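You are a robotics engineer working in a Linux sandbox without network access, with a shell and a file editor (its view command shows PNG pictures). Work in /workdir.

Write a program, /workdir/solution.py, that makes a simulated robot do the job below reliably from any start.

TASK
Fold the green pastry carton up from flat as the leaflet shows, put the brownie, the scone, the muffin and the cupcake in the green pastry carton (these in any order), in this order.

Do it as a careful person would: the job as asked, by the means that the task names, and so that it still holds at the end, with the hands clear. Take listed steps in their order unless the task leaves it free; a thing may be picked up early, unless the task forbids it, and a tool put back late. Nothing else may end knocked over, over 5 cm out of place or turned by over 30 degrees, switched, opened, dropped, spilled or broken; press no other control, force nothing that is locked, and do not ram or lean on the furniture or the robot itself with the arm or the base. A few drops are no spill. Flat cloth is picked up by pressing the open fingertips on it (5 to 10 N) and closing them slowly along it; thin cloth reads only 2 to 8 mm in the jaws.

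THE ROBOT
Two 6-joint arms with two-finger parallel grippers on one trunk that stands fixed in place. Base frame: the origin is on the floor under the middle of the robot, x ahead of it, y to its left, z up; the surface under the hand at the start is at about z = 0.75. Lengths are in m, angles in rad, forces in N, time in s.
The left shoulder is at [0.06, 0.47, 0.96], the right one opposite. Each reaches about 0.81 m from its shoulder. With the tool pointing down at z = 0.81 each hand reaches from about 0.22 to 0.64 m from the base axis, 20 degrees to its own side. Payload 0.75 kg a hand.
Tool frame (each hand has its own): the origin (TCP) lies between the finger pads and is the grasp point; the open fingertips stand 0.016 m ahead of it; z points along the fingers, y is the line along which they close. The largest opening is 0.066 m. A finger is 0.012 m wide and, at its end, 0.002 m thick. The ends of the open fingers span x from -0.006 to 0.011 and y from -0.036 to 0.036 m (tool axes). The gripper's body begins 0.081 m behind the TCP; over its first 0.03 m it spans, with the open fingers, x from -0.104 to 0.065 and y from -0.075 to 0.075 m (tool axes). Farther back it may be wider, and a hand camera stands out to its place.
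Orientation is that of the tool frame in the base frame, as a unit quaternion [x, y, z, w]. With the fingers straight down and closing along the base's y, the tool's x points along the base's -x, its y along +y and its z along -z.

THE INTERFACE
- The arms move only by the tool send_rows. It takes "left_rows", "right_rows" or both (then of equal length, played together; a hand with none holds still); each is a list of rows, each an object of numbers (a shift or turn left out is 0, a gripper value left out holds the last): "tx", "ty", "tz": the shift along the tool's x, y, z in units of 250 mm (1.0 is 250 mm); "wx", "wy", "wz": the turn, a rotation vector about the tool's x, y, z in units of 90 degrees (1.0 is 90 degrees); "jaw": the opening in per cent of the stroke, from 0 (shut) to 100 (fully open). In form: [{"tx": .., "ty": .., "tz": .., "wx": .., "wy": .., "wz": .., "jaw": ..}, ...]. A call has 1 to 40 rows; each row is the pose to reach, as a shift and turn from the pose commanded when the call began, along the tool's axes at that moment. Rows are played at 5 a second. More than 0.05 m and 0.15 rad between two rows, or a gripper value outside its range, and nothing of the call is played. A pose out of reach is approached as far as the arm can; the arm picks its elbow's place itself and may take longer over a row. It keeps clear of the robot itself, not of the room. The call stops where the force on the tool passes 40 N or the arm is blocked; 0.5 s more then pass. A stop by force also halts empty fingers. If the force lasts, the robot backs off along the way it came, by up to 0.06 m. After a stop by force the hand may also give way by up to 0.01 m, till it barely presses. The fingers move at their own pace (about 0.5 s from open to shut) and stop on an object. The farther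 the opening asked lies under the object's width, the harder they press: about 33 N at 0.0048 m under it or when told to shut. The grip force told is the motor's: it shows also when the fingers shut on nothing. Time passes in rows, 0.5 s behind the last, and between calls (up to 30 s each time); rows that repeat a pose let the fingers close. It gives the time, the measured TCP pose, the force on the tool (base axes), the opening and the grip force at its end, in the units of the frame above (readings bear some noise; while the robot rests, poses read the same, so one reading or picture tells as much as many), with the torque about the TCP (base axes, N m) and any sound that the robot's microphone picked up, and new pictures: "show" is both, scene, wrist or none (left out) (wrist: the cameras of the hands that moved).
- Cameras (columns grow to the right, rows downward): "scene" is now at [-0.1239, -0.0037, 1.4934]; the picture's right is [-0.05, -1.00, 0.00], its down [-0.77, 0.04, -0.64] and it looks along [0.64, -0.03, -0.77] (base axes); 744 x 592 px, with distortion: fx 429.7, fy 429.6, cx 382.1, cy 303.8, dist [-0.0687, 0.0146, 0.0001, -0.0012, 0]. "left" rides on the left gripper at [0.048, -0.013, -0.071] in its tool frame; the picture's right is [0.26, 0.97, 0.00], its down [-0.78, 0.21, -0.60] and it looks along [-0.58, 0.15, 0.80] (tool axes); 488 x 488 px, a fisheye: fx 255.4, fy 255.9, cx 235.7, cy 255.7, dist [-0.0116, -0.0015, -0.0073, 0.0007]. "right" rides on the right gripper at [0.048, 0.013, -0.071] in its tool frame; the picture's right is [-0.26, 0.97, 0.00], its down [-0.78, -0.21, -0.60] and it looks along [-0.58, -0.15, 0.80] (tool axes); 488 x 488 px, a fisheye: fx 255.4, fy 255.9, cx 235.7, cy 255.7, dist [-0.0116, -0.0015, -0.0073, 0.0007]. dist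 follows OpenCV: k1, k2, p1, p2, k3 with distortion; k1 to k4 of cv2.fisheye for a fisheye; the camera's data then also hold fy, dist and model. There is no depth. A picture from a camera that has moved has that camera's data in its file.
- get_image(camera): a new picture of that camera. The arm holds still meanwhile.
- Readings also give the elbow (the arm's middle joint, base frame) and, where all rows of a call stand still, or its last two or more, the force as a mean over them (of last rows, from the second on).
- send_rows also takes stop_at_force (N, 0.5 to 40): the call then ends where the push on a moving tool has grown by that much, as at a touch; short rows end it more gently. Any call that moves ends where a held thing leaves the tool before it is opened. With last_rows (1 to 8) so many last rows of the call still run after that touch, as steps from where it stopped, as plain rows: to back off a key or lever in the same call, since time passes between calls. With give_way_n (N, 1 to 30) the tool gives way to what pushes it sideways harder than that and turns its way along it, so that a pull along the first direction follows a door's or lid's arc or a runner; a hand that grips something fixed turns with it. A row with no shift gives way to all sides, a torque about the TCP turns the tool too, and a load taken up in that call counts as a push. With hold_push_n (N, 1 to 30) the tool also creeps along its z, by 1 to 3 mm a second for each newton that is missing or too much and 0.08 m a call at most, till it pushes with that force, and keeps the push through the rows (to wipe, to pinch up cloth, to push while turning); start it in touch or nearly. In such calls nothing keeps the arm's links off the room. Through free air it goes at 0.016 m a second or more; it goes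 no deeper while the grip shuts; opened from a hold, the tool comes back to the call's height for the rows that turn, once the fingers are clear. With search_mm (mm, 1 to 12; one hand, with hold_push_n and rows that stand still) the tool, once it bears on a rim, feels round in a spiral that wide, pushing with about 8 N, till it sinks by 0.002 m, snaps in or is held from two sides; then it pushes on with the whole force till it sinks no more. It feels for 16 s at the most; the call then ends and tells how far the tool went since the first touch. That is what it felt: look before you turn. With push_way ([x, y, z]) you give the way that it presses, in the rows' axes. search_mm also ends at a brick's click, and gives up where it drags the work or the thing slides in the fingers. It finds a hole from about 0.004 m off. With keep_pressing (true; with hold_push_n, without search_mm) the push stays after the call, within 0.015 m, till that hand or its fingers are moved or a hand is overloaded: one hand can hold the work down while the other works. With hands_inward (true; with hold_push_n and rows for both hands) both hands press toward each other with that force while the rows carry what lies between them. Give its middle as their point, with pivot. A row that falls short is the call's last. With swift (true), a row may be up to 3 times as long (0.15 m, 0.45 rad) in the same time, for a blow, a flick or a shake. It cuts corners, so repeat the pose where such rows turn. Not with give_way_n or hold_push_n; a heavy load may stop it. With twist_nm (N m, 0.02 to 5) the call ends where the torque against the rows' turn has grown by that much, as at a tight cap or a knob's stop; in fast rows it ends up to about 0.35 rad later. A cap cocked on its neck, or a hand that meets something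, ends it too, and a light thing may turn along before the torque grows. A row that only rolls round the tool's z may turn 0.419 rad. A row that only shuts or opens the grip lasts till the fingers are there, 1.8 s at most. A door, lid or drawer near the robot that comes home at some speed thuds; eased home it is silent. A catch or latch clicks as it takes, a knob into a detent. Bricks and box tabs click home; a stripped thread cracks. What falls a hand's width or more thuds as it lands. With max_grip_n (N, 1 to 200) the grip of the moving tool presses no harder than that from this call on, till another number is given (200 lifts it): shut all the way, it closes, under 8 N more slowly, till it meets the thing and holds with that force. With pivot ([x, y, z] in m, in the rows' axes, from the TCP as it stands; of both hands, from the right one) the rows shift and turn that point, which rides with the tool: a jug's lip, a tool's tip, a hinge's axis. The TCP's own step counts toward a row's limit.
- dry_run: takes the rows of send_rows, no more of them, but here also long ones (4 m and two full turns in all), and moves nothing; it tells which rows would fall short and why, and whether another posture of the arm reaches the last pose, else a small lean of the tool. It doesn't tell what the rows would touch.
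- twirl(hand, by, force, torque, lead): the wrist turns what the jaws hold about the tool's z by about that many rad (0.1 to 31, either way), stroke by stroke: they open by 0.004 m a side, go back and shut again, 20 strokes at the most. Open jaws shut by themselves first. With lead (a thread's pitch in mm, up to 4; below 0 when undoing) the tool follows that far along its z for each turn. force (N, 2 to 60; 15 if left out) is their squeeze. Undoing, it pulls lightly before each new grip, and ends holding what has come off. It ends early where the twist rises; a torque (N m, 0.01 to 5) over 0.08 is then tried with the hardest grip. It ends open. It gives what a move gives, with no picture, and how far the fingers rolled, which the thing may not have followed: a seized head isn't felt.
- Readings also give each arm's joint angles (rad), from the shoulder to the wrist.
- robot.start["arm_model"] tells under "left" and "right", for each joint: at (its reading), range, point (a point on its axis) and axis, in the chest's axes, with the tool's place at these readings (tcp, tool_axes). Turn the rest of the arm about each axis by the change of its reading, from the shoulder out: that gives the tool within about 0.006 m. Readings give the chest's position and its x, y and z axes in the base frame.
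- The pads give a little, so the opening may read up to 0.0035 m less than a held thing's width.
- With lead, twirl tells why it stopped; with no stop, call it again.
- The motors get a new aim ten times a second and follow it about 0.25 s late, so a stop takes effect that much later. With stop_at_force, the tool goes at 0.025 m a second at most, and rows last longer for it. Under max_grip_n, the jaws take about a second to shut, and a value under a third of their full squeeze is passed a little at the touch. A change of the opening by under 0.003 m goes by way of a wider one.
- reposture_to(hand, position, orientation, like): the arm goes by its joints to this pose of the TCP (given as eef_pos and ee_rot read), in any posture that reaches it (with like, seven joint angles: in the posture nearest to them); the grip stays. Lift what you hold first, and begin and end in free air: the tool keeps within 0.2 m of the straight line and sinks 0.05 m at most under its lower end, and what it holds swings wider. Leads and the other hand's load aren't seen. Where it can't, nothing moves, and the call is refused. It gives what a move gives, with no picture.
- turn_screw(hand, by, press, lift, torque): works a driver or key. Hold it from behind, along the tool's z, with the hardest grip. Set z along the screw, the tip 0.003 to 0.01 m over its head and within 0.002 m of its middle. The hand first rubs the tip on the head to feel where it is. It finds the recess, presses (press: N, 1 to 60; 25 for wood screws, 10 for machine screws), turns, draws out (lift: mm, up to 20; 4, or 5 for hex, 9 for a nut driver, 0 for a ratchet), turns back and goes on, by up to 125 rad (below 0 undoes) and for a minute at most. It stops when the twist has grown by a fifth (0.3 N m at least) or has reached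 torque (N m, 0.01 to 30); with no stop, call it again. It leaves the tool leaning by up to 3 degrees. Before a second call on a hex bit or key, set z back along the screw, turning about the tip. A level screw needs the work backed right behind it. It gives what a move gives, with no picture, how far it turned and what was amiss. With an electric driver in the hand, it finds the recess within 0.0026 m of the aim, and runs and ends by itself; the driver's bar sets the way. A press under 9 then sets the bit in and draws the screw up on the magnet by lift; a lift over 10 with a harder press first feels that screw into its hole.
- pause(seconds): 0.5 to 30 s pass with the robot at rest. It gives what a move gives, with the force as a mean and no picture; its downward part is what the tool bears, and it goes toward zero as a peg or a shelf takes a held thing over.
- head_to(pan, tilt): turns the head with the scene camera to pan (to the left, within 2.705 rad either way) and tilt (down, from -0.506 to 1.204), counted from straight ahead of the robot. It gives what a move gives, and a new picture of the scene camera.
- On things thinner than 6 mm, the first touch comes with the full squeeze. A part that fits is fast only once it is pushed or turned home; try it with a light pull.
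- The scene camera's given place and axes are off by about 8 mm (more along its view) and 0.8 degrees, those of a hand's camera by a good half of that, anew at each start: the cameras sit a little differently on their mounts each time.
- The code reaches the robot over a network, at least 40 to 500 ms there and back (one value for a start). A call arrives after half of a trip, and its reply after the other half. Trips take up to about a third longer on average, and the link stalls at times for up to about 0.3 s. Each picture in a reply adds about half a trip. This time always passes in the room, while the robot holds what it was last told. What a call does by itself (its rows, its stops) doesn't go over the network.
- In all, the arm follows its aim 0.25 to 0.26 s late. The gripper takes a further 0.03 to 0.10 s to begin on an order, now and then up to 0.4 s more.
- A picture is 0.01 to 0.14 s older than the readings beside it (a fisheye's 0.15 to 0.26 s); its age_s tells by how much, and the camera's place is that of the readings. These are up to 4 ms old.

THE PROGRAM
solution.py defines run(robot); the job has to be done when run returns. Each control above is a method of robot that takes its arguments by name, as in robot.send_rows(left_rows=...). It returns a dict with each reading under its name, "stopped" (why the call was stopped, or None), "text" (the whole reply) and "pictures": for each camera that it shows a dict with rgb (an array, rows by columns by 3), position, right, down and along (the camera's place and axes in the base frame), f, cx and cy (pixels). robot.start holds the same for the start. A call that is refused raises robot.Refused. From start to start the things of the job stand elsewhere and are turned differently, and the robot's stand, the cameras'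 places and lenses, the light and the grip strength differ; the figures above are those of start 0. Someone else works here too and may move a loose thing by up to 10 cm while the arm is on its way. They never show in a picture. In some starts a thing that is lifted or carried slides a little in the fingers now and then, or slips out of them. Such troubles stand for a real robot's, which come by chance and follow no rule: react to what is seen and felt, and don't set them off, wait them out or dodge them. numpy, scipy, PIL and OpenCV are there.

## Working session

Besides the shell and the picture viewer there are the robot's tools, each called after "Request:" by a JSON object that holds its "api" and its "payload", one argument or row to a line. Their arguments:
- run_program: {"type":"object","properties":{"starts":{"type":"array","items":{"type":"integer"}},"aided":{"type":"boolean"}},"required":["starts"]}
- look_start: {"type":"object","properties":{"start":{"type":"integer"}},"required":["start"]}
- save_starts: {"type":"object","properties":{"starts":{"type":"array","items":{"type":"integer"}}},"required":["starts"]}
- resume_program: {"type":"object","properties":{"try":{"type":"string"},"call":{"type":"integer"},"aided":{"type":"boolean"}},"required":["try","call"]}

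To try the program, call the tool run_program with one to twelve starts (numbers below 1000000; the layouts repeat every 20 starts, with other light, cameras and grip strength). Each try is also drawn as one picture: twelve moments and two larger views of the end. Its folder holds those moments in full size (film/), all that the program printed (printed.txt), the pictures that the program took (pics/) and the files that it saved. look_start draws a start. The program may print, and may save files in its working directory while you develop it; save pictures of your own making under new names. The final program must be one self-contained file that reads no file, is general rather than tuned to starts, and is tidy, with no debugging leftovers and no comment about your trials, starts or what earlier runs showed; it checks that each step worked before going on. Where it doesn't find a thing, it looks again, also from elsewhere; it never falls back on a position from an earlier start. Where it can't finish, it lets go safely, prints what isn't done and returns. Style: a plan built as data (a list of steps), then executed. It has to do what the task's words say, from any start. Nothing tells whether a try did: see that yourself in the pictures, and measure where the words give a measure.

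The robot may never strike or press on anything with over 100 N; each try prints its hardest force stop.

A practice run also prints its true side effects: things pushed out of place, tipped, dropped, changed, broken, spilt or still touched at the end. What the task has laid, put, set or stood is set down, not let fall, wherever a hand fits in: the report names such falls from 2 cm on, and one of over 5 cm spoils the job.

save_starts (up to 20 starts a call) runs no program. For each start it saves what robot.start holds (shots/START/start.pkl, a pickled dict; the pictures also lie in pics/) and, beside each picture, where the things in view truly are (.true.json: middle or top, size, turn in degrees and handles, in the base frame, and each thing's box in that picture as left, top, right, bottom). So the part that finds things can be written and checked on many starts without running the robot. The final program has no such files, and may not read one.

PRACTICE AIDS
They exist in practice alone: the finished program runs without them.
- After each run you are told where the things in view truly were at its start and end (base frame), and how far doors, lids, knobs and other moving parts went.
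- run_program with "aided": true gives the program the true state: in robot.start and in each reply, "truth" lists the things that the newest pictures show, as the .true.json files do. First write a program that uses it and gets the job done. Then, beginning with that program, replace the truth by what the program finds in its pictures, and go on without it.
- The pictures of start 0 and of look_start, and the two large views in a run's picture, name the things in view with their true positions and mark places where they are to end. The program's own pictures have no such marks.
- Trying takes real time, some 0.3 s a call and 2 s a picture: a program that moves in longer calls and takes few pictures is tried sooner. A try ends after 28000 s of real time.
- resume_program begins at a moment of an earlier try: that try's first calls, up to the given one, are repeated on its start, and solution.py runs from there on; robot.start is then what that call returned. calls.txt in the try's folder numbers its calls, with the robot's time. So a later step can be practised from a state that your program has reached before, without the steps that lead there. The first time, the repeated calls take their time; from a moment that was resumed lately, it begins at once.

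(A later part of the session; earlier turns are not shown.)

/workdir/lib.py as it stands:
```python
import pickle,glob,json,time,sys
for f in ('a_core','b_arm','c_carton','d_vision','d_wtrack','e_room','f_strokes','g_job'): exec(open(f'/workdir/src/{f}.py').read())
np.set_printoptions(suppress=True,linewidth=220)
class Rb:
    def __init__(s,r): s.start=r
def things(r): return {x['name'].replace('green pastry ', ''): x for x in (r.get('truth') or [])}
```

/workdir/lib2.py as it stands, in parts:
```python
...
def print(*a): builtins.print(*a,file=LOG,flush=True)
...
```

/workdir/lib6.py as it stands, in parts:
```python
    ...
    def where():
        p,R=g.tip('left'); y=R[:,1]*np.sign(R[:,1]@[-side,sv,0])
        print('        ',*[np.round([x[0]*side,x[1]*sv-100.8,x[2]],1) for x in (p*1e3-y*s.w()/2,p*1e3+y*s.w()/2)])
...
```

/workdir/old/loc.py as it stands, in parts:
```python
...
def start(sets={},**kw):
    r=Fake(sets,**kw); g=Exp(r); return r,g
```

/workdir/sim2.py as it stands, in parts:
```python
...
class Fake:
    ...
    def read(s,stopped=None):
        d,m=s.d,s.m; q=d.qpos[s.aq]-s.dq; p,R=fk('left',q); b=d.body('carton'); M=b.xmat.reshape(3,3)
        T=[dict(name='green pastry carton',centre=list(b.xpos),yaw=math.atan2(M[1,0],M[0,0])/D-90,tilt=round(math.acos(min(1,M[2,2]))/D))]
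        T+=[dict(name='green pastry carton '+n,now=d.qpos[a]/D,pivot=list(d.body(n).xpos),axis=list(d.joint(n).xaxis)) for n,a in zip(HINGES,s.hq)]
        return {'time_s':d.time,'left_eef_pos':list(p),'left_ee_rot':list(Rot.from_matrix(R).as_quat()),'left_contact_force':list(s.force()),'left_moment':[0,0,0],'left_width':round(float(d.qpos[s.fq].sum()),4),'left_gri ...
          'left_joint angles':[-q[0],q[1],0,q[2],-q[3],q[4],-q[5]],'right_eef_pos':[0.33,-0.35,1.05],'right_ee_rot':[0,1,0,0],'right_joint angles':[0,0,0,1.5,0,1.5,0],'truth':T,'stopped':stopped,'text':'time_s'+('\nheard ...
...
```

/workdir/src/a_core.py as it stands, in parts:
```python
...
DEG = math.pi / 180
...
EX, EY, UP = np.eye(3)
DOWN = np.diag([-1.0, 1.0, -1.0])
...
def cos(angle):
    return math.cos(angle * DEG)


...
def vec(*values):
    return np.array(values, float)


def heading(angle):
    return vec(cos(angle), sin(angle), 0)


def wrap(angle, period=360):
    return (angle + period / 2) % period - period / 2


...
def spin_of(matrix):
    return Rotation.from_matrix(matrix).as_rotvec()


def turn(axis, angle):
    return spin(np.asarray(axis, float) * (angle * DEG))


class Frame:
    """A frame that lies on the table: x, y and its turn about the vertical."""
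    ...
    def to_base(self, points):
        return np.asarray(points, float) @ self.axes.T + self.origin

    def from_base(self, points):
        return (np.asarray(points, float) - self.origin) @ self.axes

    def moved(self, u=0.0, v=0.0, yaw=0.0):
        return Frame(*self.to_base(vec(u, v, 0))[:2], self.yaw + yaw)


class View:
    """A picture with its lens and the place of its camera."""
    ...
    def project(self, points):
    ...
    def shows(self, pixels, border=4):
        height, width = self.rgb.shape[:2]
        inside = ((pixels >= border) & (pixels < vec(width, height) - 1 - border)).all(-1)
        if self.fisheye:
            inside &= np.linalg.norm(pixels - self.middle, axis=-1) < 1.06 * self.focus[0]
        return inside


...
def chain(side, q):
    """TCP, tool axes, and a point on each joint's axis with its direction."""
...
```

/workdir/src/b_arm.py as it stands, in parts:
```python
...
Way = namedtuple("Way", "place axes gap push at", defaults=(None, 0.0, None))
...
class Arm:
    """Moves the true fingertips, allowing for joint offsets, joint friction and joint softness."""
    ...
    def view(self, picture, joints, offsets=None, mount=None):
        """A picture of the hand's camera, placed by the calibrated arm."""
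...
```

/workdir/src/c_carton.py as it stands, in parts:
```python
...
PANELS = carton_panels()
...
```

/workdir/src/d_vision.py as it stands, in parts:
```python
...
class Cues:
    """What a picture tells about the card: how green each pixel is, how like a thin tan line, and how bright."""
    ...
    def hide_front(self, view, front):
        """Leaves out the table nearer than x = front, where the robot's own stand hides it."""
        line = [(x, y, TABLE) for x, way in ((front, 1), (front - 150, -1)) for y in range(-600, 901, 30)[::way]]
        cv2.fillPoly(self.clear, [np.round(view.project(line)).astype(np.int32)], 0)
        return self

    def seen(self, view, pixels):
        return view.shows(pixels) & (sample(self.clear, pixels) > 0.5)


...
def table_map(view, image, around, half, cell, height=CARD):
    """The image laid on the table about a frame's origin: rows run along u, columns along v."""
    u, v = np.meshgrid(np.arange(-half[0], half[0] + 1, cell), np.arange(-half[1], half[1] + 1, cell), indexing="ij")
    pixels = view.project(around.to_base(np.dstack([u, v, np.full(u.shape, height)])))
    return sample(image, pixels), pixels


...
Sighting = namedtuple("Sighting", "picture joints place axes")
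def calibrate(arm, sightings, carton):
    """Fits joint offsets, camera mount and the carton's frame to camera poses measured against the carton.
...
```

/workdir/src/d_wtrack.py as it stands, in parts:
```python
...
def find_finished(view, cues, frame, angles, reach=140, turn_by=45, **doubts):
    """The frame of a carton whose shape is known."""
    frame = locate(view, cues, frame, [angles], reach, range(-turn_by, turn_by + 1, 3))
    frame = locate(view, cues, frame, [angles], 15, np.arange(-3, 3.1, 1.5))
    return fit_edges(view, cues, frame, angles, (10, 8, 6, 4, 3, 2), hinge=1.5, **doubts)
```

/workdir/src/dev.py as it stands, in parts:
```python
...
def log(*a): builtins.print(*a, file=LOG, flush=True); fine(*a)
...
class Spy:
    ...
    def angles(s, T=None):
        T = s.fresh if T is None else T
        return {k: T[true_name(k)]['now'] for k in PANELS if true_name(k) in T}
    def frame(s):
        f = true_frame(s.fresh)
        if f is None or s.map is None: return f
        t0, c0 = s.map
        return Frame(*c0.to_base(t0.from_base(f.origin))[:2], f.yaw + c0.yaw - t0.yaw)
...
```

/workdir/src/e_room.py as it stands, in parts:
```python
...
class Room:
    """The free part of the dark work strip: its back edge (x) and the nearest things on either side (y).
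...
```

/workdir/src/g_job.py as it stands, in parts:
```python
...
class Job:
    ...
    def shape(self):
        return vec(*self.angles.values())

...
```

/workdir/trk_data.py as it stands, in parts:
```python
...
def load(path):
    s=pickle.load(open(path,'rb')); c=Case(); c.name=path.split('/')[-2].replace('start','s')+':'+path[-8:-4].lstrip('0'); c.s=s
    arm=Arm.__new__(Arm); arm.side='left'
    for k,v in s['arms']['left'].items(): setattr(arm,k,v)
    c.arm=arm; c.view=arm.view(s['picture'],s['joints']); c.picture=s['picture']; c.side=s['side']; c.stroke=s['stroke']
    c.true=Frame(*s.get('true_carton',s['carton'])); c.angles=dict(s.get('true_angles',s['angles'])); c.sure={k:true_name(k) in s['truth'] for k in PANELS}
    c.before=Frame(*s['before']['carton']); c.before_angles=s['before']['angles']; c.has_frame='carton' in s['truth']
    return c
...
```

View /workdir/v/a.png

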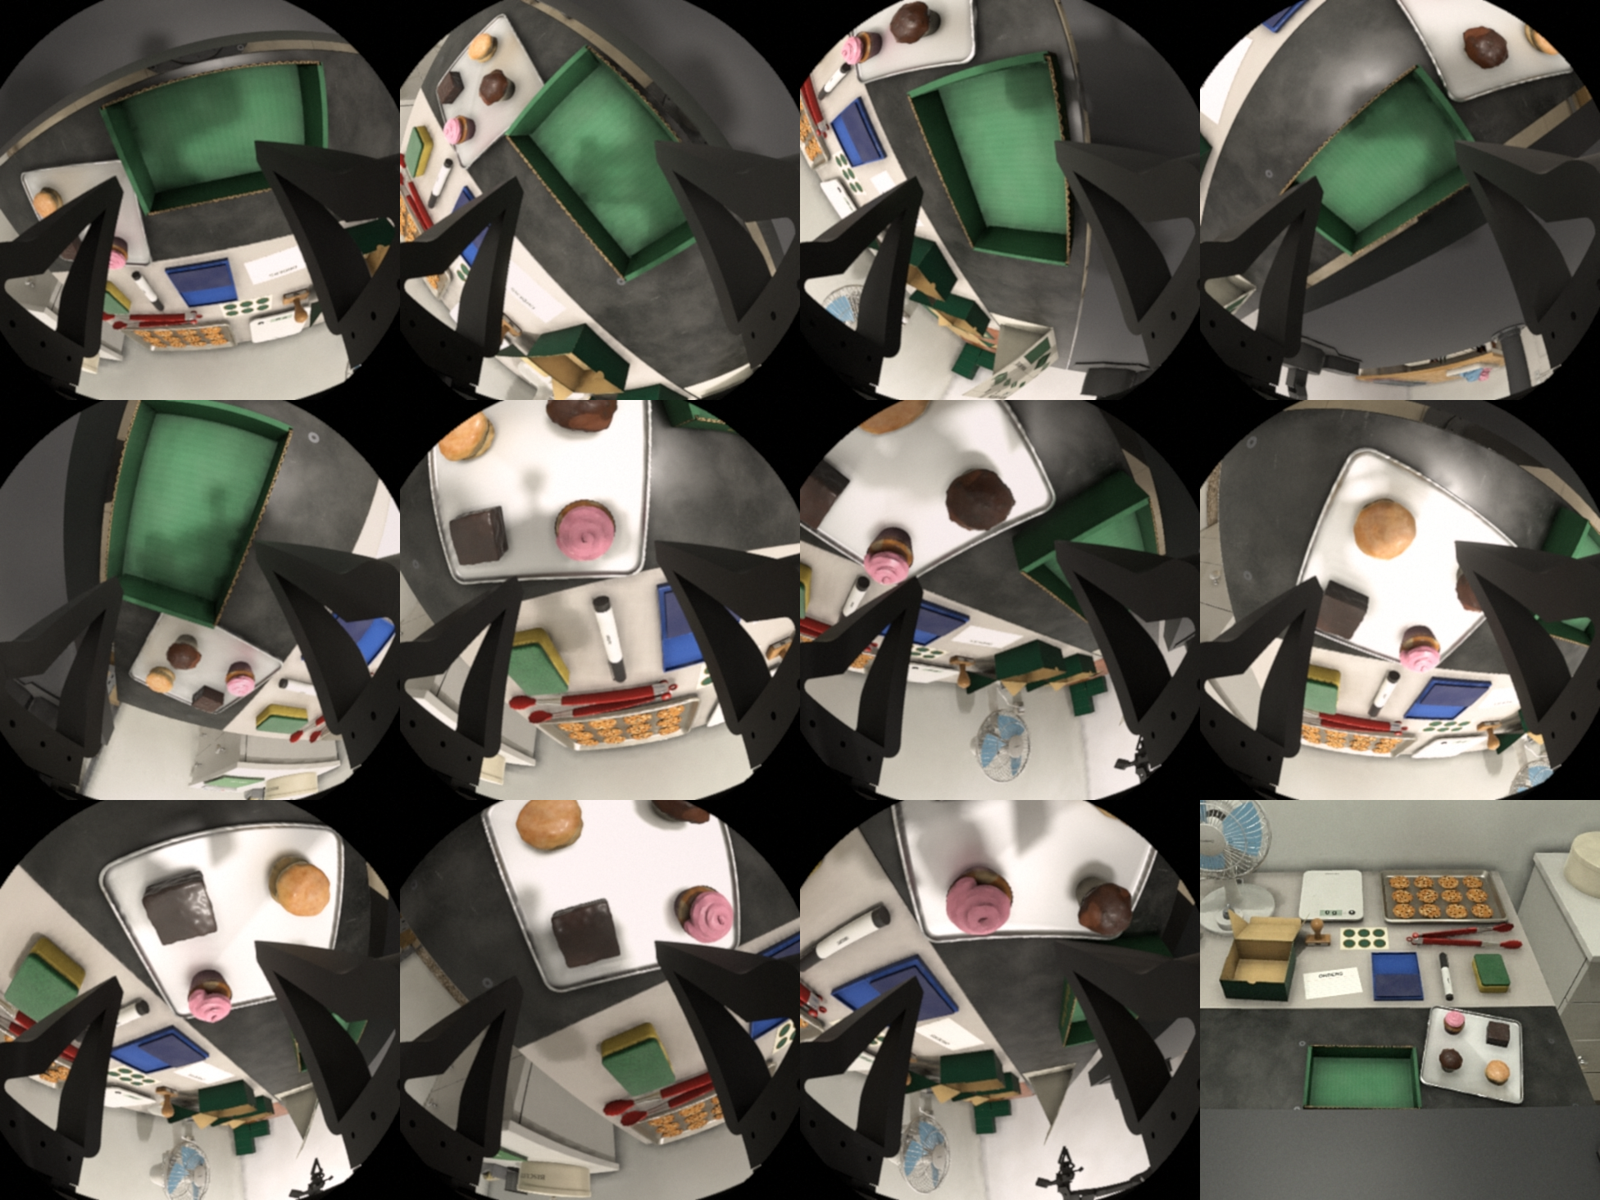

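```bash
cd /workdir; cat > t7.py <<'P'
exec(open('lib.py').read())
S=[pickle.load(open(f,'rb')) for f in sorted(glob.glob('runs/060_start0/cal_*.pkl'))]
r0=pickle.load(open('shots/0/start.pkl','rb'))
arm=Arm(Rb(r0),'right'); carton=Frame(*S[0]['carton']); ang=vec(*S[0]['angles'].values()); print(ang.round())
FIN=vec(*[90 if k[0]!='wall' else 89 for k in PANELS]); sg=[]
for s in S:
    t=time.time(); v=arm.view(s['picture'],s['joints']); c=Cues(s['picture'],'right').hide_front(v,186)
    fit=find_finished(v,c,carton,FIN,50,15,height=12,lean=4)
    if fit.share>0.5:
        sg.append(Sighting(s['picture'],s['joints'],fit.carton.from_base(fit.view.place),fit.carton.axes.T@fit.view.axes))
        carton,f=calibrate(arm,sg,fit.carton)
    print('%.2f'%fit.share,(fit.view.place-v.place).round(1),(spin_of(fit.view.axes@v.axes.T)/DEG).round(1),'carton %.1f %.1f %.1f'%(carton.x,carton.y,carton.yaw),(arm.offsets/DEG).round(1),arm.mount[:3].round(1),'cost %.0f t%.1f'%(f.cost,time.time()-t))
print(f.fun[:-18].reshape(-1,6).round(1)); print(fit.angles.round(1))
pickle.dump((arm.offsets,arm.mount,carton.x,carton.y,carton.yaw),open('/tmp/rcal.pkl','wb'))
P
OMP_NUM_THREADS=1 python3 t7.py
```

```text
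[90. 90. 90. 89. 90. 90. 90. 98. 80. 89. 93. 84.]
0.69 [ 0.   0.  -4.9] [ 0.4 -0.9  0. ] carton 259.1 -22.0 -0.7 [ 0.   0.3  0.2 -0.7 -1.2  0. ] [0.  0.  0.6] cost 0 t0.7
0.60 [ 0.  0. -0.] [ 0.3  0.6 -0. ] carton 257.8 -21.0 -0.6 [ 0.   0.7  0.  -0.3 -1.2 -0.2] [ 0.2  0.1 -1.3] cost 2 t0.7
0.90 [ 0.   0.  -1.8] [ 0.1 -0.4  0. ] carton 263.2 -18.1 -1.0 [-0.   0.6  0.2 -0.3 -1.5  0.2] [-4.4  3.  -2.5] cost 7 t0.7
0.81 [0.  0.  1.9] [-1.   0.3  0. ] carton 267.4 -18.7 -1.7 [ 0.   1.2 -1.2 -0.5 -0.3  0.9] [-7.1  0.  -0.7] cost 15 t0.8
0.66 [ 0.   0.  -3.2] [-0.3 -0.   0. ] carton 266.2 -19.8 -1.8 [ 0.   0.8 -0.8 -0.5 -0.4  1. ] [-7.   0.5  0.8] cost 22 t0.7
0.61 [0.  0.  1.4] [ 0.2 -0.3  0. ] carton 266.0 -19.1 -1.6 [ 0.   1.  -0.7 -0.4 -0.7  0.9] [-6.5  0.2 -1.3] cost 29 t0.8
0.57 [ 0.   0.  -0.7] [-0.2  0.7  0. ] carton 265.8 -19.2 -1.6 [ 0.   1.1 -0.8 -0.4 -0.6  0.8] [-6.3  0.1 -1.6] cost 31 t0.8
0.96 [0.  0.  0.9] [ 0.2  0.1 -0. ] carton 265.7 -19.3 -1.6 [ 0.   1.  -0.7 -0.3 -0.6  0.8] [-6.4  0.1 -1.3] cost 32 t1.0
0.73 [0.  0.  2.1] [ 0.5 -0.1 -0. ] carton 265.7 -19.0 -1.6 [ 0.   1.  -0.7 -0.3 -0.7  0.8] [-6.7  0.2 -1.2] cost 38 t1.0
0.96 [ 0.   0.  -2.5] [ 0.4 -0.2  0. ] carton 265.5 -19.0 -1.7 [ 0.   0.9 -0.6 -0.4 -0.8  0.9] [-7.   0.1 -0.9] cost 50 t1.0
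[[ 1.5 -1.2  1.5  1.   1.5  0.2]
 [-0.3 -0.2 -1.6 -0.7 -0.6  0.2]
 [ 1.9  0.8  0.  -0.1  0.9 -1.2]
 [ 1.4 -2.2 -1.9  2.2  0.4  0.4]
 [-1.  -0.7  3.   1.4  0.9  0.2]
 [-0.1  1.8 -1.3 -0.5  0.8  0.9]
 [-1.  -0.5  0.8  0.6 -2.1  0.3]
 [ 0.5 -0.3 -0.7  0.1 -0.2 -0.3]
 [-0.3  0.6 -2.4 -1.2 -0.1 -0.1]
 [-2.6  1.8  2.8 -1.4  0.8  0.4]]
[88.2 90.  90.  92.7 90.  90.  91.4 88.7 87.9 91.4 88.7 88.3]
```

```bash
cd /workdir; cat > t8.py <<'P'
exec(open('lib.py').read())
r0=pickle.load(open('shots/0/start.pkl','rb'))
arm=Arm(Rb(r0),'right'); arm.offsets,arm.mount,*c=pickle.load(open('/tmp/rcal.pkl','rb'))
s=pickle.load(open('runs/060_start0/hover_0481.pkl','rb')); tiles=[]
im=cv2.resize(s['picture']['rgb'],None,fx=4,fy=4,interpolation=cv2.INTER_CUBIC); im=(255*(im/255.)**0.6).astype(np.uint8)
for mount,col in ((np.zeros(6),(255,0,0)),(arm.mount,(0,255,0))):
    v=arm.view(s['picture'],s['joints'],None,mount); tcp,ax=chain('right',s['joints']+arm.offsets)[:2]
    for p in v.project(tcp+np.array([(x,y,16) for x in (-6,3,11) for y in (33,-33)])@ax.T): cv2.circle(im,tuple(((p+0.5)*4).astype(int)),4,col,-1)
a=im[560:1100,400:1500]
l=pickle.load(open('runs/060_start0/look_0467.pkl','rb')); arm=Arm(Rb(r0),'left'); arm.offsets,arm.mount=l['arms']['left']['offsets'],l['arms']['left']['mount']; print(arm.mount[:3])
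im=cv2.resize(l['picture']['rgb'],None,fx=4,fy=4,interpolation=cv2.INTER_CUBIC); im=(255*(im/255.)**0.6).astype(np.uint8)
for mount,col in ((np.zeros(6),(255,0,0)),(arm.mount,(0,255,0))):
    v=arm.view(l['picture'],l['joints'],None,mount); tcp,ax=chain('left',l['joints']+arm.offsets)[:2]
    for p in v.project(tcp+np.array([(x,y,16) for x in (-6,3,11) for y in (33,-33)])@ax.T): cv2.circle(im,tuple(((p+0.5)*4).astype(int)),4,col,-1)
cv2.imwrite('v/a.png',cv2.resize(np.vstack([a,im[560:1100,400:1500]])[...,::-1],None,fx=0.8,fy=0.8))
P
OMP_NUM_THREADS=1 python3 t8.py
```

```text
[-3.60396106 -0.92084193 -2.58374025]
```

View /workdir/v/a.png

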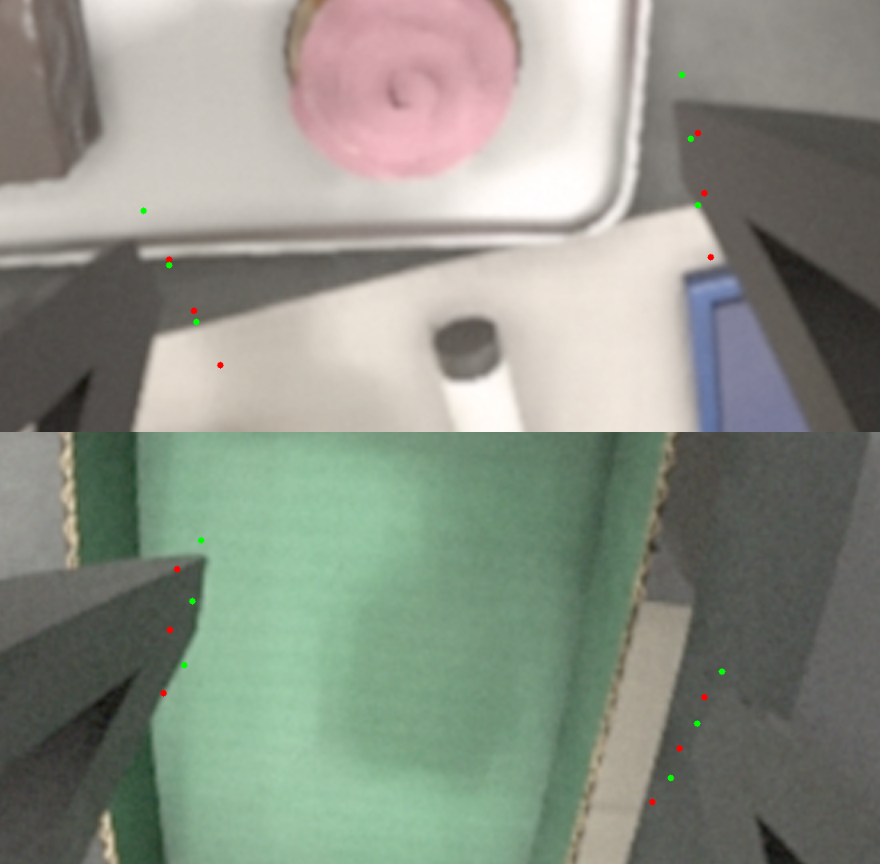

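```bash
cd /workdir; cat > t8.py <<'P'
exec(open('lib.py').read())
r0=pickle.load(open('shots/0/start.pkl','rb'))
arm=Arm(Rb(r0),'right'); arm.offsets,arm.mount,*c=pickle.load(open('/tmp/rcal.pkl','rb'))
C=Frame(*c); Tc=Frame(260.3,-18,-1)
P=dict(brownie=(363,-296),scone=(276,-274),muffin=(299,-187),cupcake=(386,-209))
R=dict(brownie=((0,31),(26,31)),scone=((0,21),(22,22.5),(32,12)),muffin=((0,15),(24,19),(30,22.5),(38,18),(45,6)),cupcake=((0,15),(24,20),(32,21),(42,16),(51,5)))
rows=[]
for name in P:
    row=[]
    for f in sorted(glob.glob('runs/060_start0/hover_*.pkl'))+sorted(glob.glob('runs/060_start0/cal_*.pkl'))[4::-1]:
        s=pickle.load(open(f,'rb')); v=arm.view(s['picture'],s['joints']); p=C.to_base(Tc.from_base(vec(*P[name],754)))
        px=v.project(p+UP*20)
        if not v.shows(px[None],30)[0] or not Cues(s['picture'],'right').seen(v,px[None])[0] or len(row)==7: continue
        k=3*np.linalg.norm(v.place-p)/190; M=np.array([[k,0,110-k*px[0]],[0,k,110-k*px[1]]])*[[0.75,0.75,0],[0.75,0.75,0]]; M[:,2]=110-M[0,0]*px
        im=cv2.warpAffine(s['picture']['rgb'],M,(220,220),flags=cv2.INTER_CUBIC); im=(255*(im/255.)**0.75).astype(np.uint8)
        pts=[p+vec(0,0,z)+r*heading(a-15.7) for z,r in R[name] for a in (range(45,360,90) if name=='brownie' else range(0,360,15))]
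        h=cv2.convexHull((v.project(np.array(pts))@M[:,:2].T+M[:,2]).astype(np.int32)); cv2.polylines(im,[h],True,(0,255,255),1); row.append(im)
    rows.append(np.hstack(row+[np.zeros((220,220,3),np.uint8)]*(7-len(row))))
cv2.imwrite('v/a.png',np.vstack(rows)[...,::-1])
P
OMP_NUM_THREADS=1 python3 t8.py
```

```text
(no output)
```

View /workdir/v/a.png

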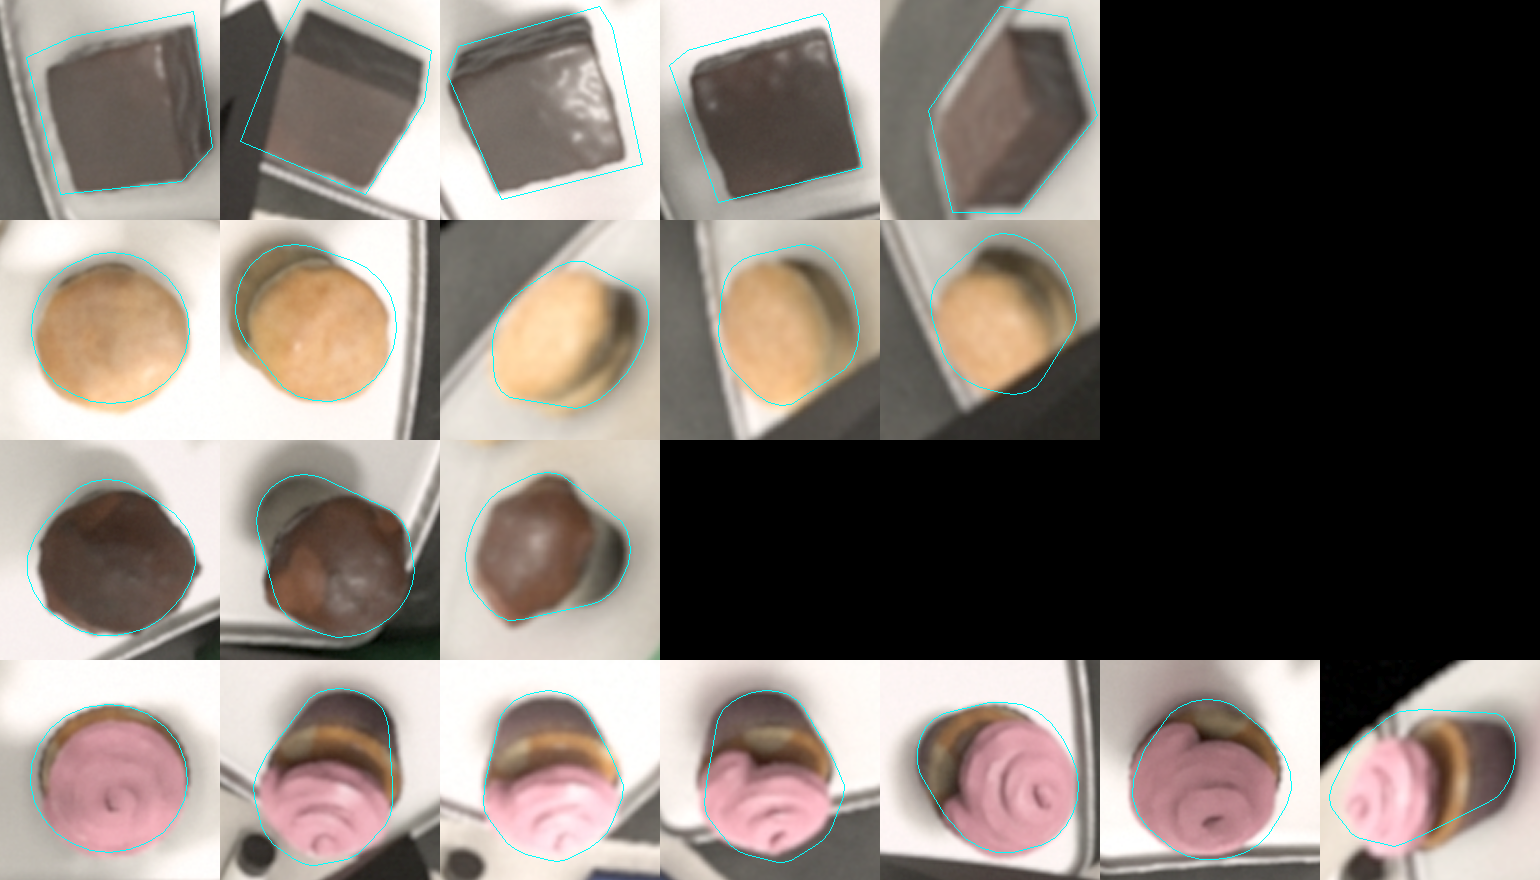

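```bash
cd /workdir; cat > t8.py <<'P'
exec(open('lib.py').read())
for s in range(0,20):
  r=pickle.load(open('shots/%d/start.pkl'%s,'rb'))
  for cam in ('scene','right'):
    t=json.load(open('shots/%d/pics/000_%s.true.json'%(s,cam))); t=t if isinstance(t,list) else t['things']; T={x['name']:x for x in t}
    if any(n not in T or 'box' not in T[n] for n in ('brownie','scone','muffin','cupcake')) or (cam=='right' and s>8): continue
    pic=r['pictures'][cam]; v=View(pic); im=cv2.GaussianBlur(pic['rgb'].astype(np.float32),(0,0),0.8); L=np.log(im+15)
    g,px=table_map(v,L,Frame(350,0),(100,400),4,0); ok=v.shows(px); a=g[...,0]-g[...,1]; b=g[...,2]-g[...,1]; pl=ok&(abs(a)<0.15)
    a0,b0,l0=np.median(a[pl]),np.median(b[pl]),np.percentile(g[...,1][pl],40); o='%d %s wb %.2f %.2f l%.1f sd%.3f|'%(s,cam[0],a0,b0,l0,1.48*np.median(abs(a[pl]-a0)))
    for n in ('brownie','muffin','scone','cupcake'):
        bx=T[n]['box']; w=bx[2]-bx[0]; h=bx[3]-bx[1]; c=L[bx[1]+h//5:bx[3]-2*h//5,bx[0]+w//4:bx[2]-w//4] if cam=='scene' else L[bx[1]+h//3:bx[3]-h//3,bx[0]+w//3:bx[2]-w//3]
        o+=' %s %.2f %.2f %.1f|'%(n[0],np.median(c[...,0]-c[...,1])-a0,np.median(c[...,2]-c[...,1])-b0,np.median(c[...,1])-l0)
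    print(o)
P
OMP_NUM_THREADS=1 python3 t8.py 2>&1 | sed 's/0\./\./g'
```

```text
numpy/_core/fromnumeric.py:3860: RuntimeWarning: Mean of empty slice.
  return _methods._mean(a, axis=axis, dtype=dtype,
numpy/_core/_methods.py:144: RuntimeWarning: invalid value encountered in divide
  ret = ret.dtype.type(ret / rcount)
0 s wb -.00 -.08 l4.3 sd.010| b .16 -.03 -.0| m .19 -.05 .0| s .24 -.26 .9| c .34 .13 .8|
0 r wb .04 -.05 l4.8 sd.008| b .03 -.00 .2| m .10 -.05 -1.6| s nan nan nan| c .35 .11 .1|
1 s wb -.03 -.03 l4.1 sd.013| b .15 -.03 .0| m .16 -.04 .1| s .24 -.26 .8| c .36 .13 .8|
1 r wb -.02 -.03 l4.2 sd.020| b .13 -.02 .1| m .18 -.05 .0| s .22 -.23 .8| c .36 .14 .8|
2 s wb .01 -.07 l4.4 sd.012| b .10 -.02 -.0| m .17 -.04 .1| s .24 -.25 .7| c .34 .13 .8|
2 r wb .06 -.06 l4.3 sd.008| b .09 -.03 .0| m .14 -.03 .2| s .24 -.26 .7| c .33 .13 .8|
3 s wb .03 -.10 l4.3 sd.014| b .09 -.01 -.1| m .18 -.05 .0| s .23 -.25 .8| c .35 .14 .8|
3 r wb .01 -.09 l4.3 sd.012| b .09 -.02 .0| m .18 -.05 .1| s .23 -.26 .8| c .33 .13 .8|
4 s wb -.10 -.02 l4.2 sd.011| b .13 -.02 .1| m .18 -.05 .1| s .25 -.26 1.0| c .35 .13 .9|
4 r wb -.01 -.06 l4.1 sd.009| b .07 -.01 .5| m .19 -.06 .1| s .23 -.25 .9| c .36 .13 .8|
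5 s wb .00 -.05 l4.2 sd.010| b .14 -.03 .0| m .20 -.06 .1| s .26 -.26 .7| c .36 .13 .9|
5 r wb .02 -.06 l4.2 sd.006| b .11 -.03 .0| m .18 -.06 -.1| s .26 -.28 .5| c .36 .12 .7|
6 s wb -.00 -.02 l4.2 sd.008| b .14 -.02 .1| m .18 -.05 .1| s .23 -.23 .8| c .35 .13 .9|
6 r wb -.01 -.01 l4.3 sd.017| b .08 .00 .3| m .14 -.01 .2| s .24 -.25 .7| c .34 .13 .8|
7 s wb .04 -.11 l4.2 sd.011| b .13 -.03 -.0| m .19 -.06 -.1| s .25 -.28 .7| c .38 .14 .8|
7 r wb .02 -.10 l4.4 sd.007| b .14 -.04 -.0| m .18 -.06 -.1| s .25 -.29 .7| c .35 .13 .8|
8 s wb -.01 -.04 l4.4 sd.015| b .14 -.03 .1| m .19 -.05 .0| s .24 -.25 .9| c .36 .13 .8|
8 r wb -.01 -.04 l4.2 sd.011| b .11 -.01 .1| m .17 -.04 .0| s .23 -.24 .9| c .35 .12 .6|
9 s wb -.03 -.02 l4.3 sd.015| b .14 -.03 -.1| m .20 -.05 -.1| s .23 -.26 .8| c .35 .13 .8|
10 s wb -.04 -.05 l4.2 sd.020| b .15 -.03 .0| m .19 -.05 .1| s .24 -.27 .9| c .35 .14 .9|
11 s wb -.03 -.03 l4.3 sd.011| b .09 -.02 .0| m .18 -.05 .1| s .24 -.27 .9| c .37 .12 .6|
12 s wb -.02 -.07 l4.3 sd.009| b .15 -.03 .1| m .18 -.05 .1| s .24 -.27 .7| c .34 .13 .8|
13 s wb .00 -.02 l4.2 sd.018| b .12 -.02 .1| m .20 -.05 -.1| s .28 -.31 .6| c .36 .14 .8|
14 s wb -.06 -.04 l4.2 sd.019| b .14 -.02 .1| m .23 -.07 -.0| s .25 -.26 .9| c .36 .14 .8|
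15 s wb .01 -.07 l4.3 sd.020| b .15 -.03 -.0| m .18 -.04 -.0| s .23 -.25 .7| c .35 .14 .8|
16 s wb -.04 .02 l4.4 sd.014| b .11 -.02 -.1| m .18 -.06 -.1| s .24 -.26 .6| c .34 .13 .7|
17 s wb -.00 -.08 l4.2 sd.013| b .13 -.04 .1| m .19 -.06 .0| s .23 -.24 .7| c .35 .12 .8|
18 s wb -.01 -.05 l4.2 sd.013| b .14 -.03 .0| m .19 -.04 .0| s .24 -.24 .8| c .36 .14 .9|
19 s wb -.04 -.03 l4.3 sd.009| b .16 -.04 -.0| m .18 -.06 -.1| s .24 -.27 .8| c .36 .13 .8|
```

```bash
cd /workdir; cat > src/d_xpastry.py <<'P'

# ---------------------------------------------------------------- pastries

PLATTER_FLOOR = 4.0


@dataclass
class Pastry:
    """Its coloured crown as rings of (height, radius), the ranges of its red and blue tint, and how it is held:
    the heights of the fingertips and of the middle of the hold above its foot."""

    name: str
    crown: tuple
    red: tuple
    blue: tuple
    tips: float
    middle: float
    square: bool = False
    frame: Frame = None
    foot: float = PLATTER_FLOOR

    @property
    def height(self):
        return self.crown[-1][0]

    @property
    def dark(self):
        return self.red[0] < 0.1

    def points(self):
        """Points round its crown, above the middle of its foot."""
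        azimuths = range(45, 360, 90) if self.square else range(0, 360, 20)
        return np.array([radius * heading(azimuth) + UP * z for z, radius in self.crown for azimuth in azimuths])

    def grasp(self, yaw, lean):
        """The way of a hand that holds it, leaning toward its camera's side, about the middle of its foot."""
        axes = turn(UP, yaw) @ turn(EY, -lean) @ DOWN
        return Way(UP * self.middle + axes[:, 2] * (self.middle - self.tips) / cos(lean), axes)


PASTRIES = (
    Pastry("cupcake", ((33, 19.5), (42, 17), (51, 5)), (0.2, 0.6), (0.03, 0.35), 16, 28),
    Pastry("muffin", ((27, 20.5), (31, 22), (38, 17), (45, 6)), (0.06, 0.32), (-0.14, 0.04), 17, 29),
    Pastry("scone", ((17, 22), (26, 20), (32, 10)), (0.12, 0.45), (-0.55, -0.14), 9, 17),
    Pastry("brownie", ((4, 27.5), (26, 27.5)), (0.04, 0.26), (-0.12, 0.045), 8, 15, square=True),
)


def tints(view, cues, around):
    """How red and how blue each pixel is against the grey of the table near a frame, and how bright."""
    levels = np.log(cv2.GaussianBlur(view.rgb.astype(np.float32), (0, 0), 0.8) + 15)
    image = np.dstack([levels[..., 0] - levels[..., 1], levels[..., 2] - levels[..., 1], levels[..., 1]])
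    values, pixels = table_map(view, image, Frame(around.x, around.y), (110, 400), 5, 0)
    grey = values[cues.seen(view, pixels) & (np.abs(values[..., 0]) < 0.14) & (values[..., 2] < 5.45)]
    return image - np.float32([*np.median(grey[:, :2], 0), 0]) if len(grey) > 50 else image


Spot = namedtuple("Spot", "frame score red")


def spot(view, cues, image, pastry, around, reach, allowed=None):
    """Where near a frame the pastry's outline best encloses its colour, how well (up to 1), and how red it is."""
    level = pastry.foot + pastry.crown[1][0]
    for cell, span, turns in ((2.5, np.broadcast_to(reach, 2), (0, 30, 60)), (1.0, (8, 8), range(0, 90, 4))):
        half, grid = 45 if cell < 2 else 55, Frame(around.x, around.y)
        values, pixels = table_map(view, image, grid, (half + span[0], half + span[1]), cell, level)
        red, blue, light = np.moveaxis(values, -1, 0)
        vote = np.clip(np.min([red - pastry.red[0], pastry.red[1] - red, blue - pastry.blue[0], pastry.blue[1] - blue],
                              0) / 0.025, -1, 1)
        if pastry.dark:
            vote = np.where(light > 4.95, -1, np.where(red > -0.08, np.maximum(vote, -0.3), vote))
        vote = np.where(cues.seen(view, pixels), vote, -0.3).astype(np.float32)
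        camera, best = grid.from_base(view.place), None
        for yaw in turns if pastry.square else (0,):
            points = pastry.points() @ turn(UP, yaw).T + UP * pastry.foot
            flat = camera[:2] + (points[:, :2] - camera[:2]) * (camera[2] - level) / (camera[2] - points[:, 2:])
            inside = np.zeros((int(2 * half / cell) + 1,) * 2, np.uint8)
            cv2.fillConvexPoly(inside, cv2.convexHull(np.int32((flat[:, ::-1] + half) / cell * 16)), 1, shift=4)
            ring = cv2.dilate(inside, np.ones((3, 3), np.uint8), iterations=round(5 / cell)) - inside
            template = np.float32(inside / inside.sum() - ring / ring.sum()) / 2
            scores = cv2.GaussianBlur(cv2.matchTemplate(vote, template, cv2.TM_CCORR), (0, 0), 1.2 / cell)
            if allowed and cell > 2:
                x, y = np.mgrid[:scores.shape[0], :scores.shape[1]] * cell
                scores[~allowed(grid.x + x - span[0], grid.y + y - span[1])] = -1
            _, score, _, (column, row) = cv2.minMaxLoc(scores)
            if best is None or score > best.score:
                under = red[row:row + len(inside), column:column + len(inside)][inside > 0]
                best = Spot(grid.moved(row * cell - span[0], column * cell - span[1], yaw), score, np.percentile(under, 70))
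        around = best.frame
    return best


def spot_all(view, cues, pastries, room):
    """The four pastries in a picture of the whole table. Of the two dark ones, the muffin is the rounder and redder."""
    middle = Frame(room.back - 100, room.left - 520)
    image, found = tints(view, cues, middle), {}

    def clear_of(others):
        return lambda x, y: np.all([np.hypot(x - other.frame.x, y - other.frame.y) > 32 for other in others] + [x > 0], 0)

    for pastry in sorted(pastries, key=lambda one: one.dark):
        found[pastry.name] = spot(view, cues, image, pastry, middle, (150, 520), clear_of(found.values()))
    first, second = [pastry for pastry in pastries if pastry.dark]
    swapped = {one.name: spot(view, cues, image, one, found[other.name].frame, 15)
               for one, other in ((first, second), (second, first))}

    def merit(spots):
        return spots["muffin"].score + spots["brownie"].score + 2 * (spots["muffin"].red - spots["brownie"].red)

    return {**found, **swapped} if merit(swapped) > merit(found) else found
P
sed -i "s/'d_wtrack',/'d_wtrack','d_xpastry',/" lib.py
cat > t8.py <<'P'
exec(open('lib.py').read())
for s in range(0,20):
    r=pickle.load(open('shots/%d/start.pkl'%s,'rb'))
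    t=json.load(open('shots/%d/pics/000_scene.true.json'%s)); t=t if isinstance(t,list) else t['things']; T={x['name']:x for x in t}
    pic=r['pictures']['scene']; v=View(pic); c=Cues(pic); px=T['scone']['centre'][0]*1e3+T['cupcake']['centre'][0]*1e3; E=441 if px<700 else 495 if px<800 else 546
    t0=time.time(); F=spot_all(v,c,PASTRIES,Room(E,600,0)); D={n:vec(f.frame.x,f.frame.y)-np.array(T[n]['centre'][:2])*1e3 for n,f in F.items()}; m=np.median(list(D.values()),0)
    print(s,m.round(),' '.join('%s %.0f,%.0f s%.2f r%.2f'%(n[0],*(D[n]-m),F[n].score,F[n].red) for n in sorted(F)),'yaw%.0f t%.1f'%(wrap(F['brownie'].frame.yaw-T['brownie']['yaw'],90),time.time()-t0))
arm=Arm(Rb(r),'right'); arm.offsets,arm.mount,*c=pickle.load(open('/tmp/rcal.pkl','rb')); C=Frame(*c); Tc=Frame(260.3,-18,-1)
P=dict(brownie=(363,-296),scone=(276,-274),muffin=(299,-187),cupcake=(386,-209))
for f in sorted(glob.glob('runs/060_start0/hover_*.pkl')):
    s=pickle.load(open(f,'rb')); v=arm.view(s['picture'],s['joints']); c=Cues(s['picture'],'right'); o=''; im=tints(v,c,Frame(330,-240))
    for p in PASTRIES:
        q=C.to_base(Tc.from_base(vec(*P[p.name],754))); S=spot(v,c,im,p,Frame(q[0]+10,q[1]-10),30); o+=' %s %.0f,%.0f s%.2f r%.2f'%(p.name[0],S.frame.x-q[0],S.frame.y-q[1],S.score,S.red)+(' y%.0f'%wrap(S.frame.yaw+15.7,90))*p.square
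    print(o)
P
OMP_NUM_THREADS=1 python3 t8.py 2>&1 | sed 's/0\./\./g'
```

```text
0 [  2. -18.] b 0,-1 s.79 r.15 c 1,-0 s.83 r.34 m -2,1 s.71 r.24 s -0,0 s.86 r.25 yaw1 t.1
1 [ -3. -12.] b 2,-2 s.69 r.14 c 2,0 s.80 r.36 m -2,0 s.67 r.20 s -4,-0 s.84 r.24 yaw0 t.1
2 [-2. -5.] b -1,1 s.74 r.09 c 0,-1 s.72 r.34 m -0,-1 s.83 r.20 s 2,3 s.85 r.23 yaw-2 t.1
3 [-12.   2.] b -0,-0 s.75 r.09 c 2,0 s.78 r.35 m -0,-1 s.69 r.24 s 0,1 s.86 r.24 yaw2 t.1
4 [8. 1.] b 1,-1 s.78 r.13 c 1,1 s.81 r.35 m -3,0 s.79 r.20 s -1,-0 s.87 r.24 yaw0 t.1
5 [-8. -8.] b 2,-2 s.76 r.13 c 2,1 s.82 r.35 m -2,-0 s.75 r.22 s -2,0 s.86 r.25 yaw3 t.1
6 [ 9. -.] b 2,-2 s.81 r.13 c 2,2 s.81 r.35 m -2,0 s.81 r.20 s -2,-0 s.87 r.23 yaw3 t.1
7 [28. -6.] b 2,-0 s.77 r.13 c 3,0 s.82 r.38 m -2,0 s.64 r.23 s -2,0 s.78 r.26 yaw1 t.1
8 [ 8. 12.] b 1,0 s.84 r.13 c 2,1 s.82 r.36 m -2,-1 s.73 r.25 s -1,-0 s.85 r.25 yaw2 t.1
9 [  . -14.] b 1,-2 s.78 r.13 c 2,-0 s.78 r.35 m -1,0 s.67 r.23 s -2,0 s.86 r.24 yaw-1 t.2
10 [ . -4.] b 0,0 s.79 r.15 c 2,0 s.78 r.36 m -2,-0 s.61 r.24 s -0,1 s.83 r.25 yaw-1 t.2
11 [12.  6.] b 2,-1 s.74 r.09 c 3,0 s.80 r.37 m -2,0 s.70 r.24 s -2,0 s.83 r.25 yaw0 t.2
12 [12.  2.] b 1,-1 s.80 r.14 c 3,0 s.80 r.34 m -1,-0 s.75 r.22 s -1,1 s.86 r.24 yaw1 t.2
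13 [-6. 18.] b 0,0 s.75 r.12 c 0,0 s.85 r.37 m 0,-0 s.57 r.27 s -2,1 s.85 r.27 yaw3 t.2
14 [-1.  .] b 1,-1 s.72 r.14 c -1,-0 s.76 r.36 m 1,2 s.63 r.24 s -1,0 s.75 r.25 yaw3 t.2
15 [ 34. -21.] b 3,-3 s.77 r.15 c 3,2 s.86 r.36 m -3,1 s.58 r.25 s -4,-1 s.76 r.25 yaw2 t.2
16 [-9. 15.] b -0,0 s.75 r.10 c 1,-0 s.76 r.34 m -0,-2 s.80 r.21 s 0,0 s.87 r.23 yaw0 t.2
17 [-7. 13.] b 0,-1 s.77 r.12 c 4,-0 s.80 r.34 m -0,0 s.71 r.21 s -2,0 s.86 r.23 yaw1 t.2
18 [ 1. 24.] b 0,0 s.75 r.13 c 2,-0 s.80 r.36 m 0,-0 s.68 r.23 s -0,1 s.86 r.24 yaw-1 t.2
19 [ 11. -1.] b 3,-2 s.79 r.15 c 3,1 s.84 r.36 m -3,1 s.59 r.24 s -3,-1 s.80 r.25 yaw-1 t.2
 c 2,1 s.84 r.36 m 4,0 s.30 r.27 s 10,4 s.54 r.26 b 3,2 s.85 r.09 y2
 c -4,0 s.72 r.36 m -1,1 s.78 r.22 s 4,3 s.24 r.25 b 0,6 s.42 r.16 y-6
 c -2,-2 s.43 r.31 m 0,-2 s.15 r.07 s 4,1 s.88 r.25 b 0,2 s.44 r.10 y-2
 c 2,-5 s.77 r.35 m 18,-42 s.14 r.05 s 4,-0 s.79 r.27 b 2,-2 s.60 r.06 y2
 c 1,-2 s.80 r.36 m 5,-8 s.17 r.29 s 5,-1 s.74 r.27 b 4,0 s.83 r.11 y2
 c 2,-2 s.81 r.37 m 2,0 s.43 r.28 s -2,12 s.07 r-.02 b -17,11 s.09 r.01 y10
```

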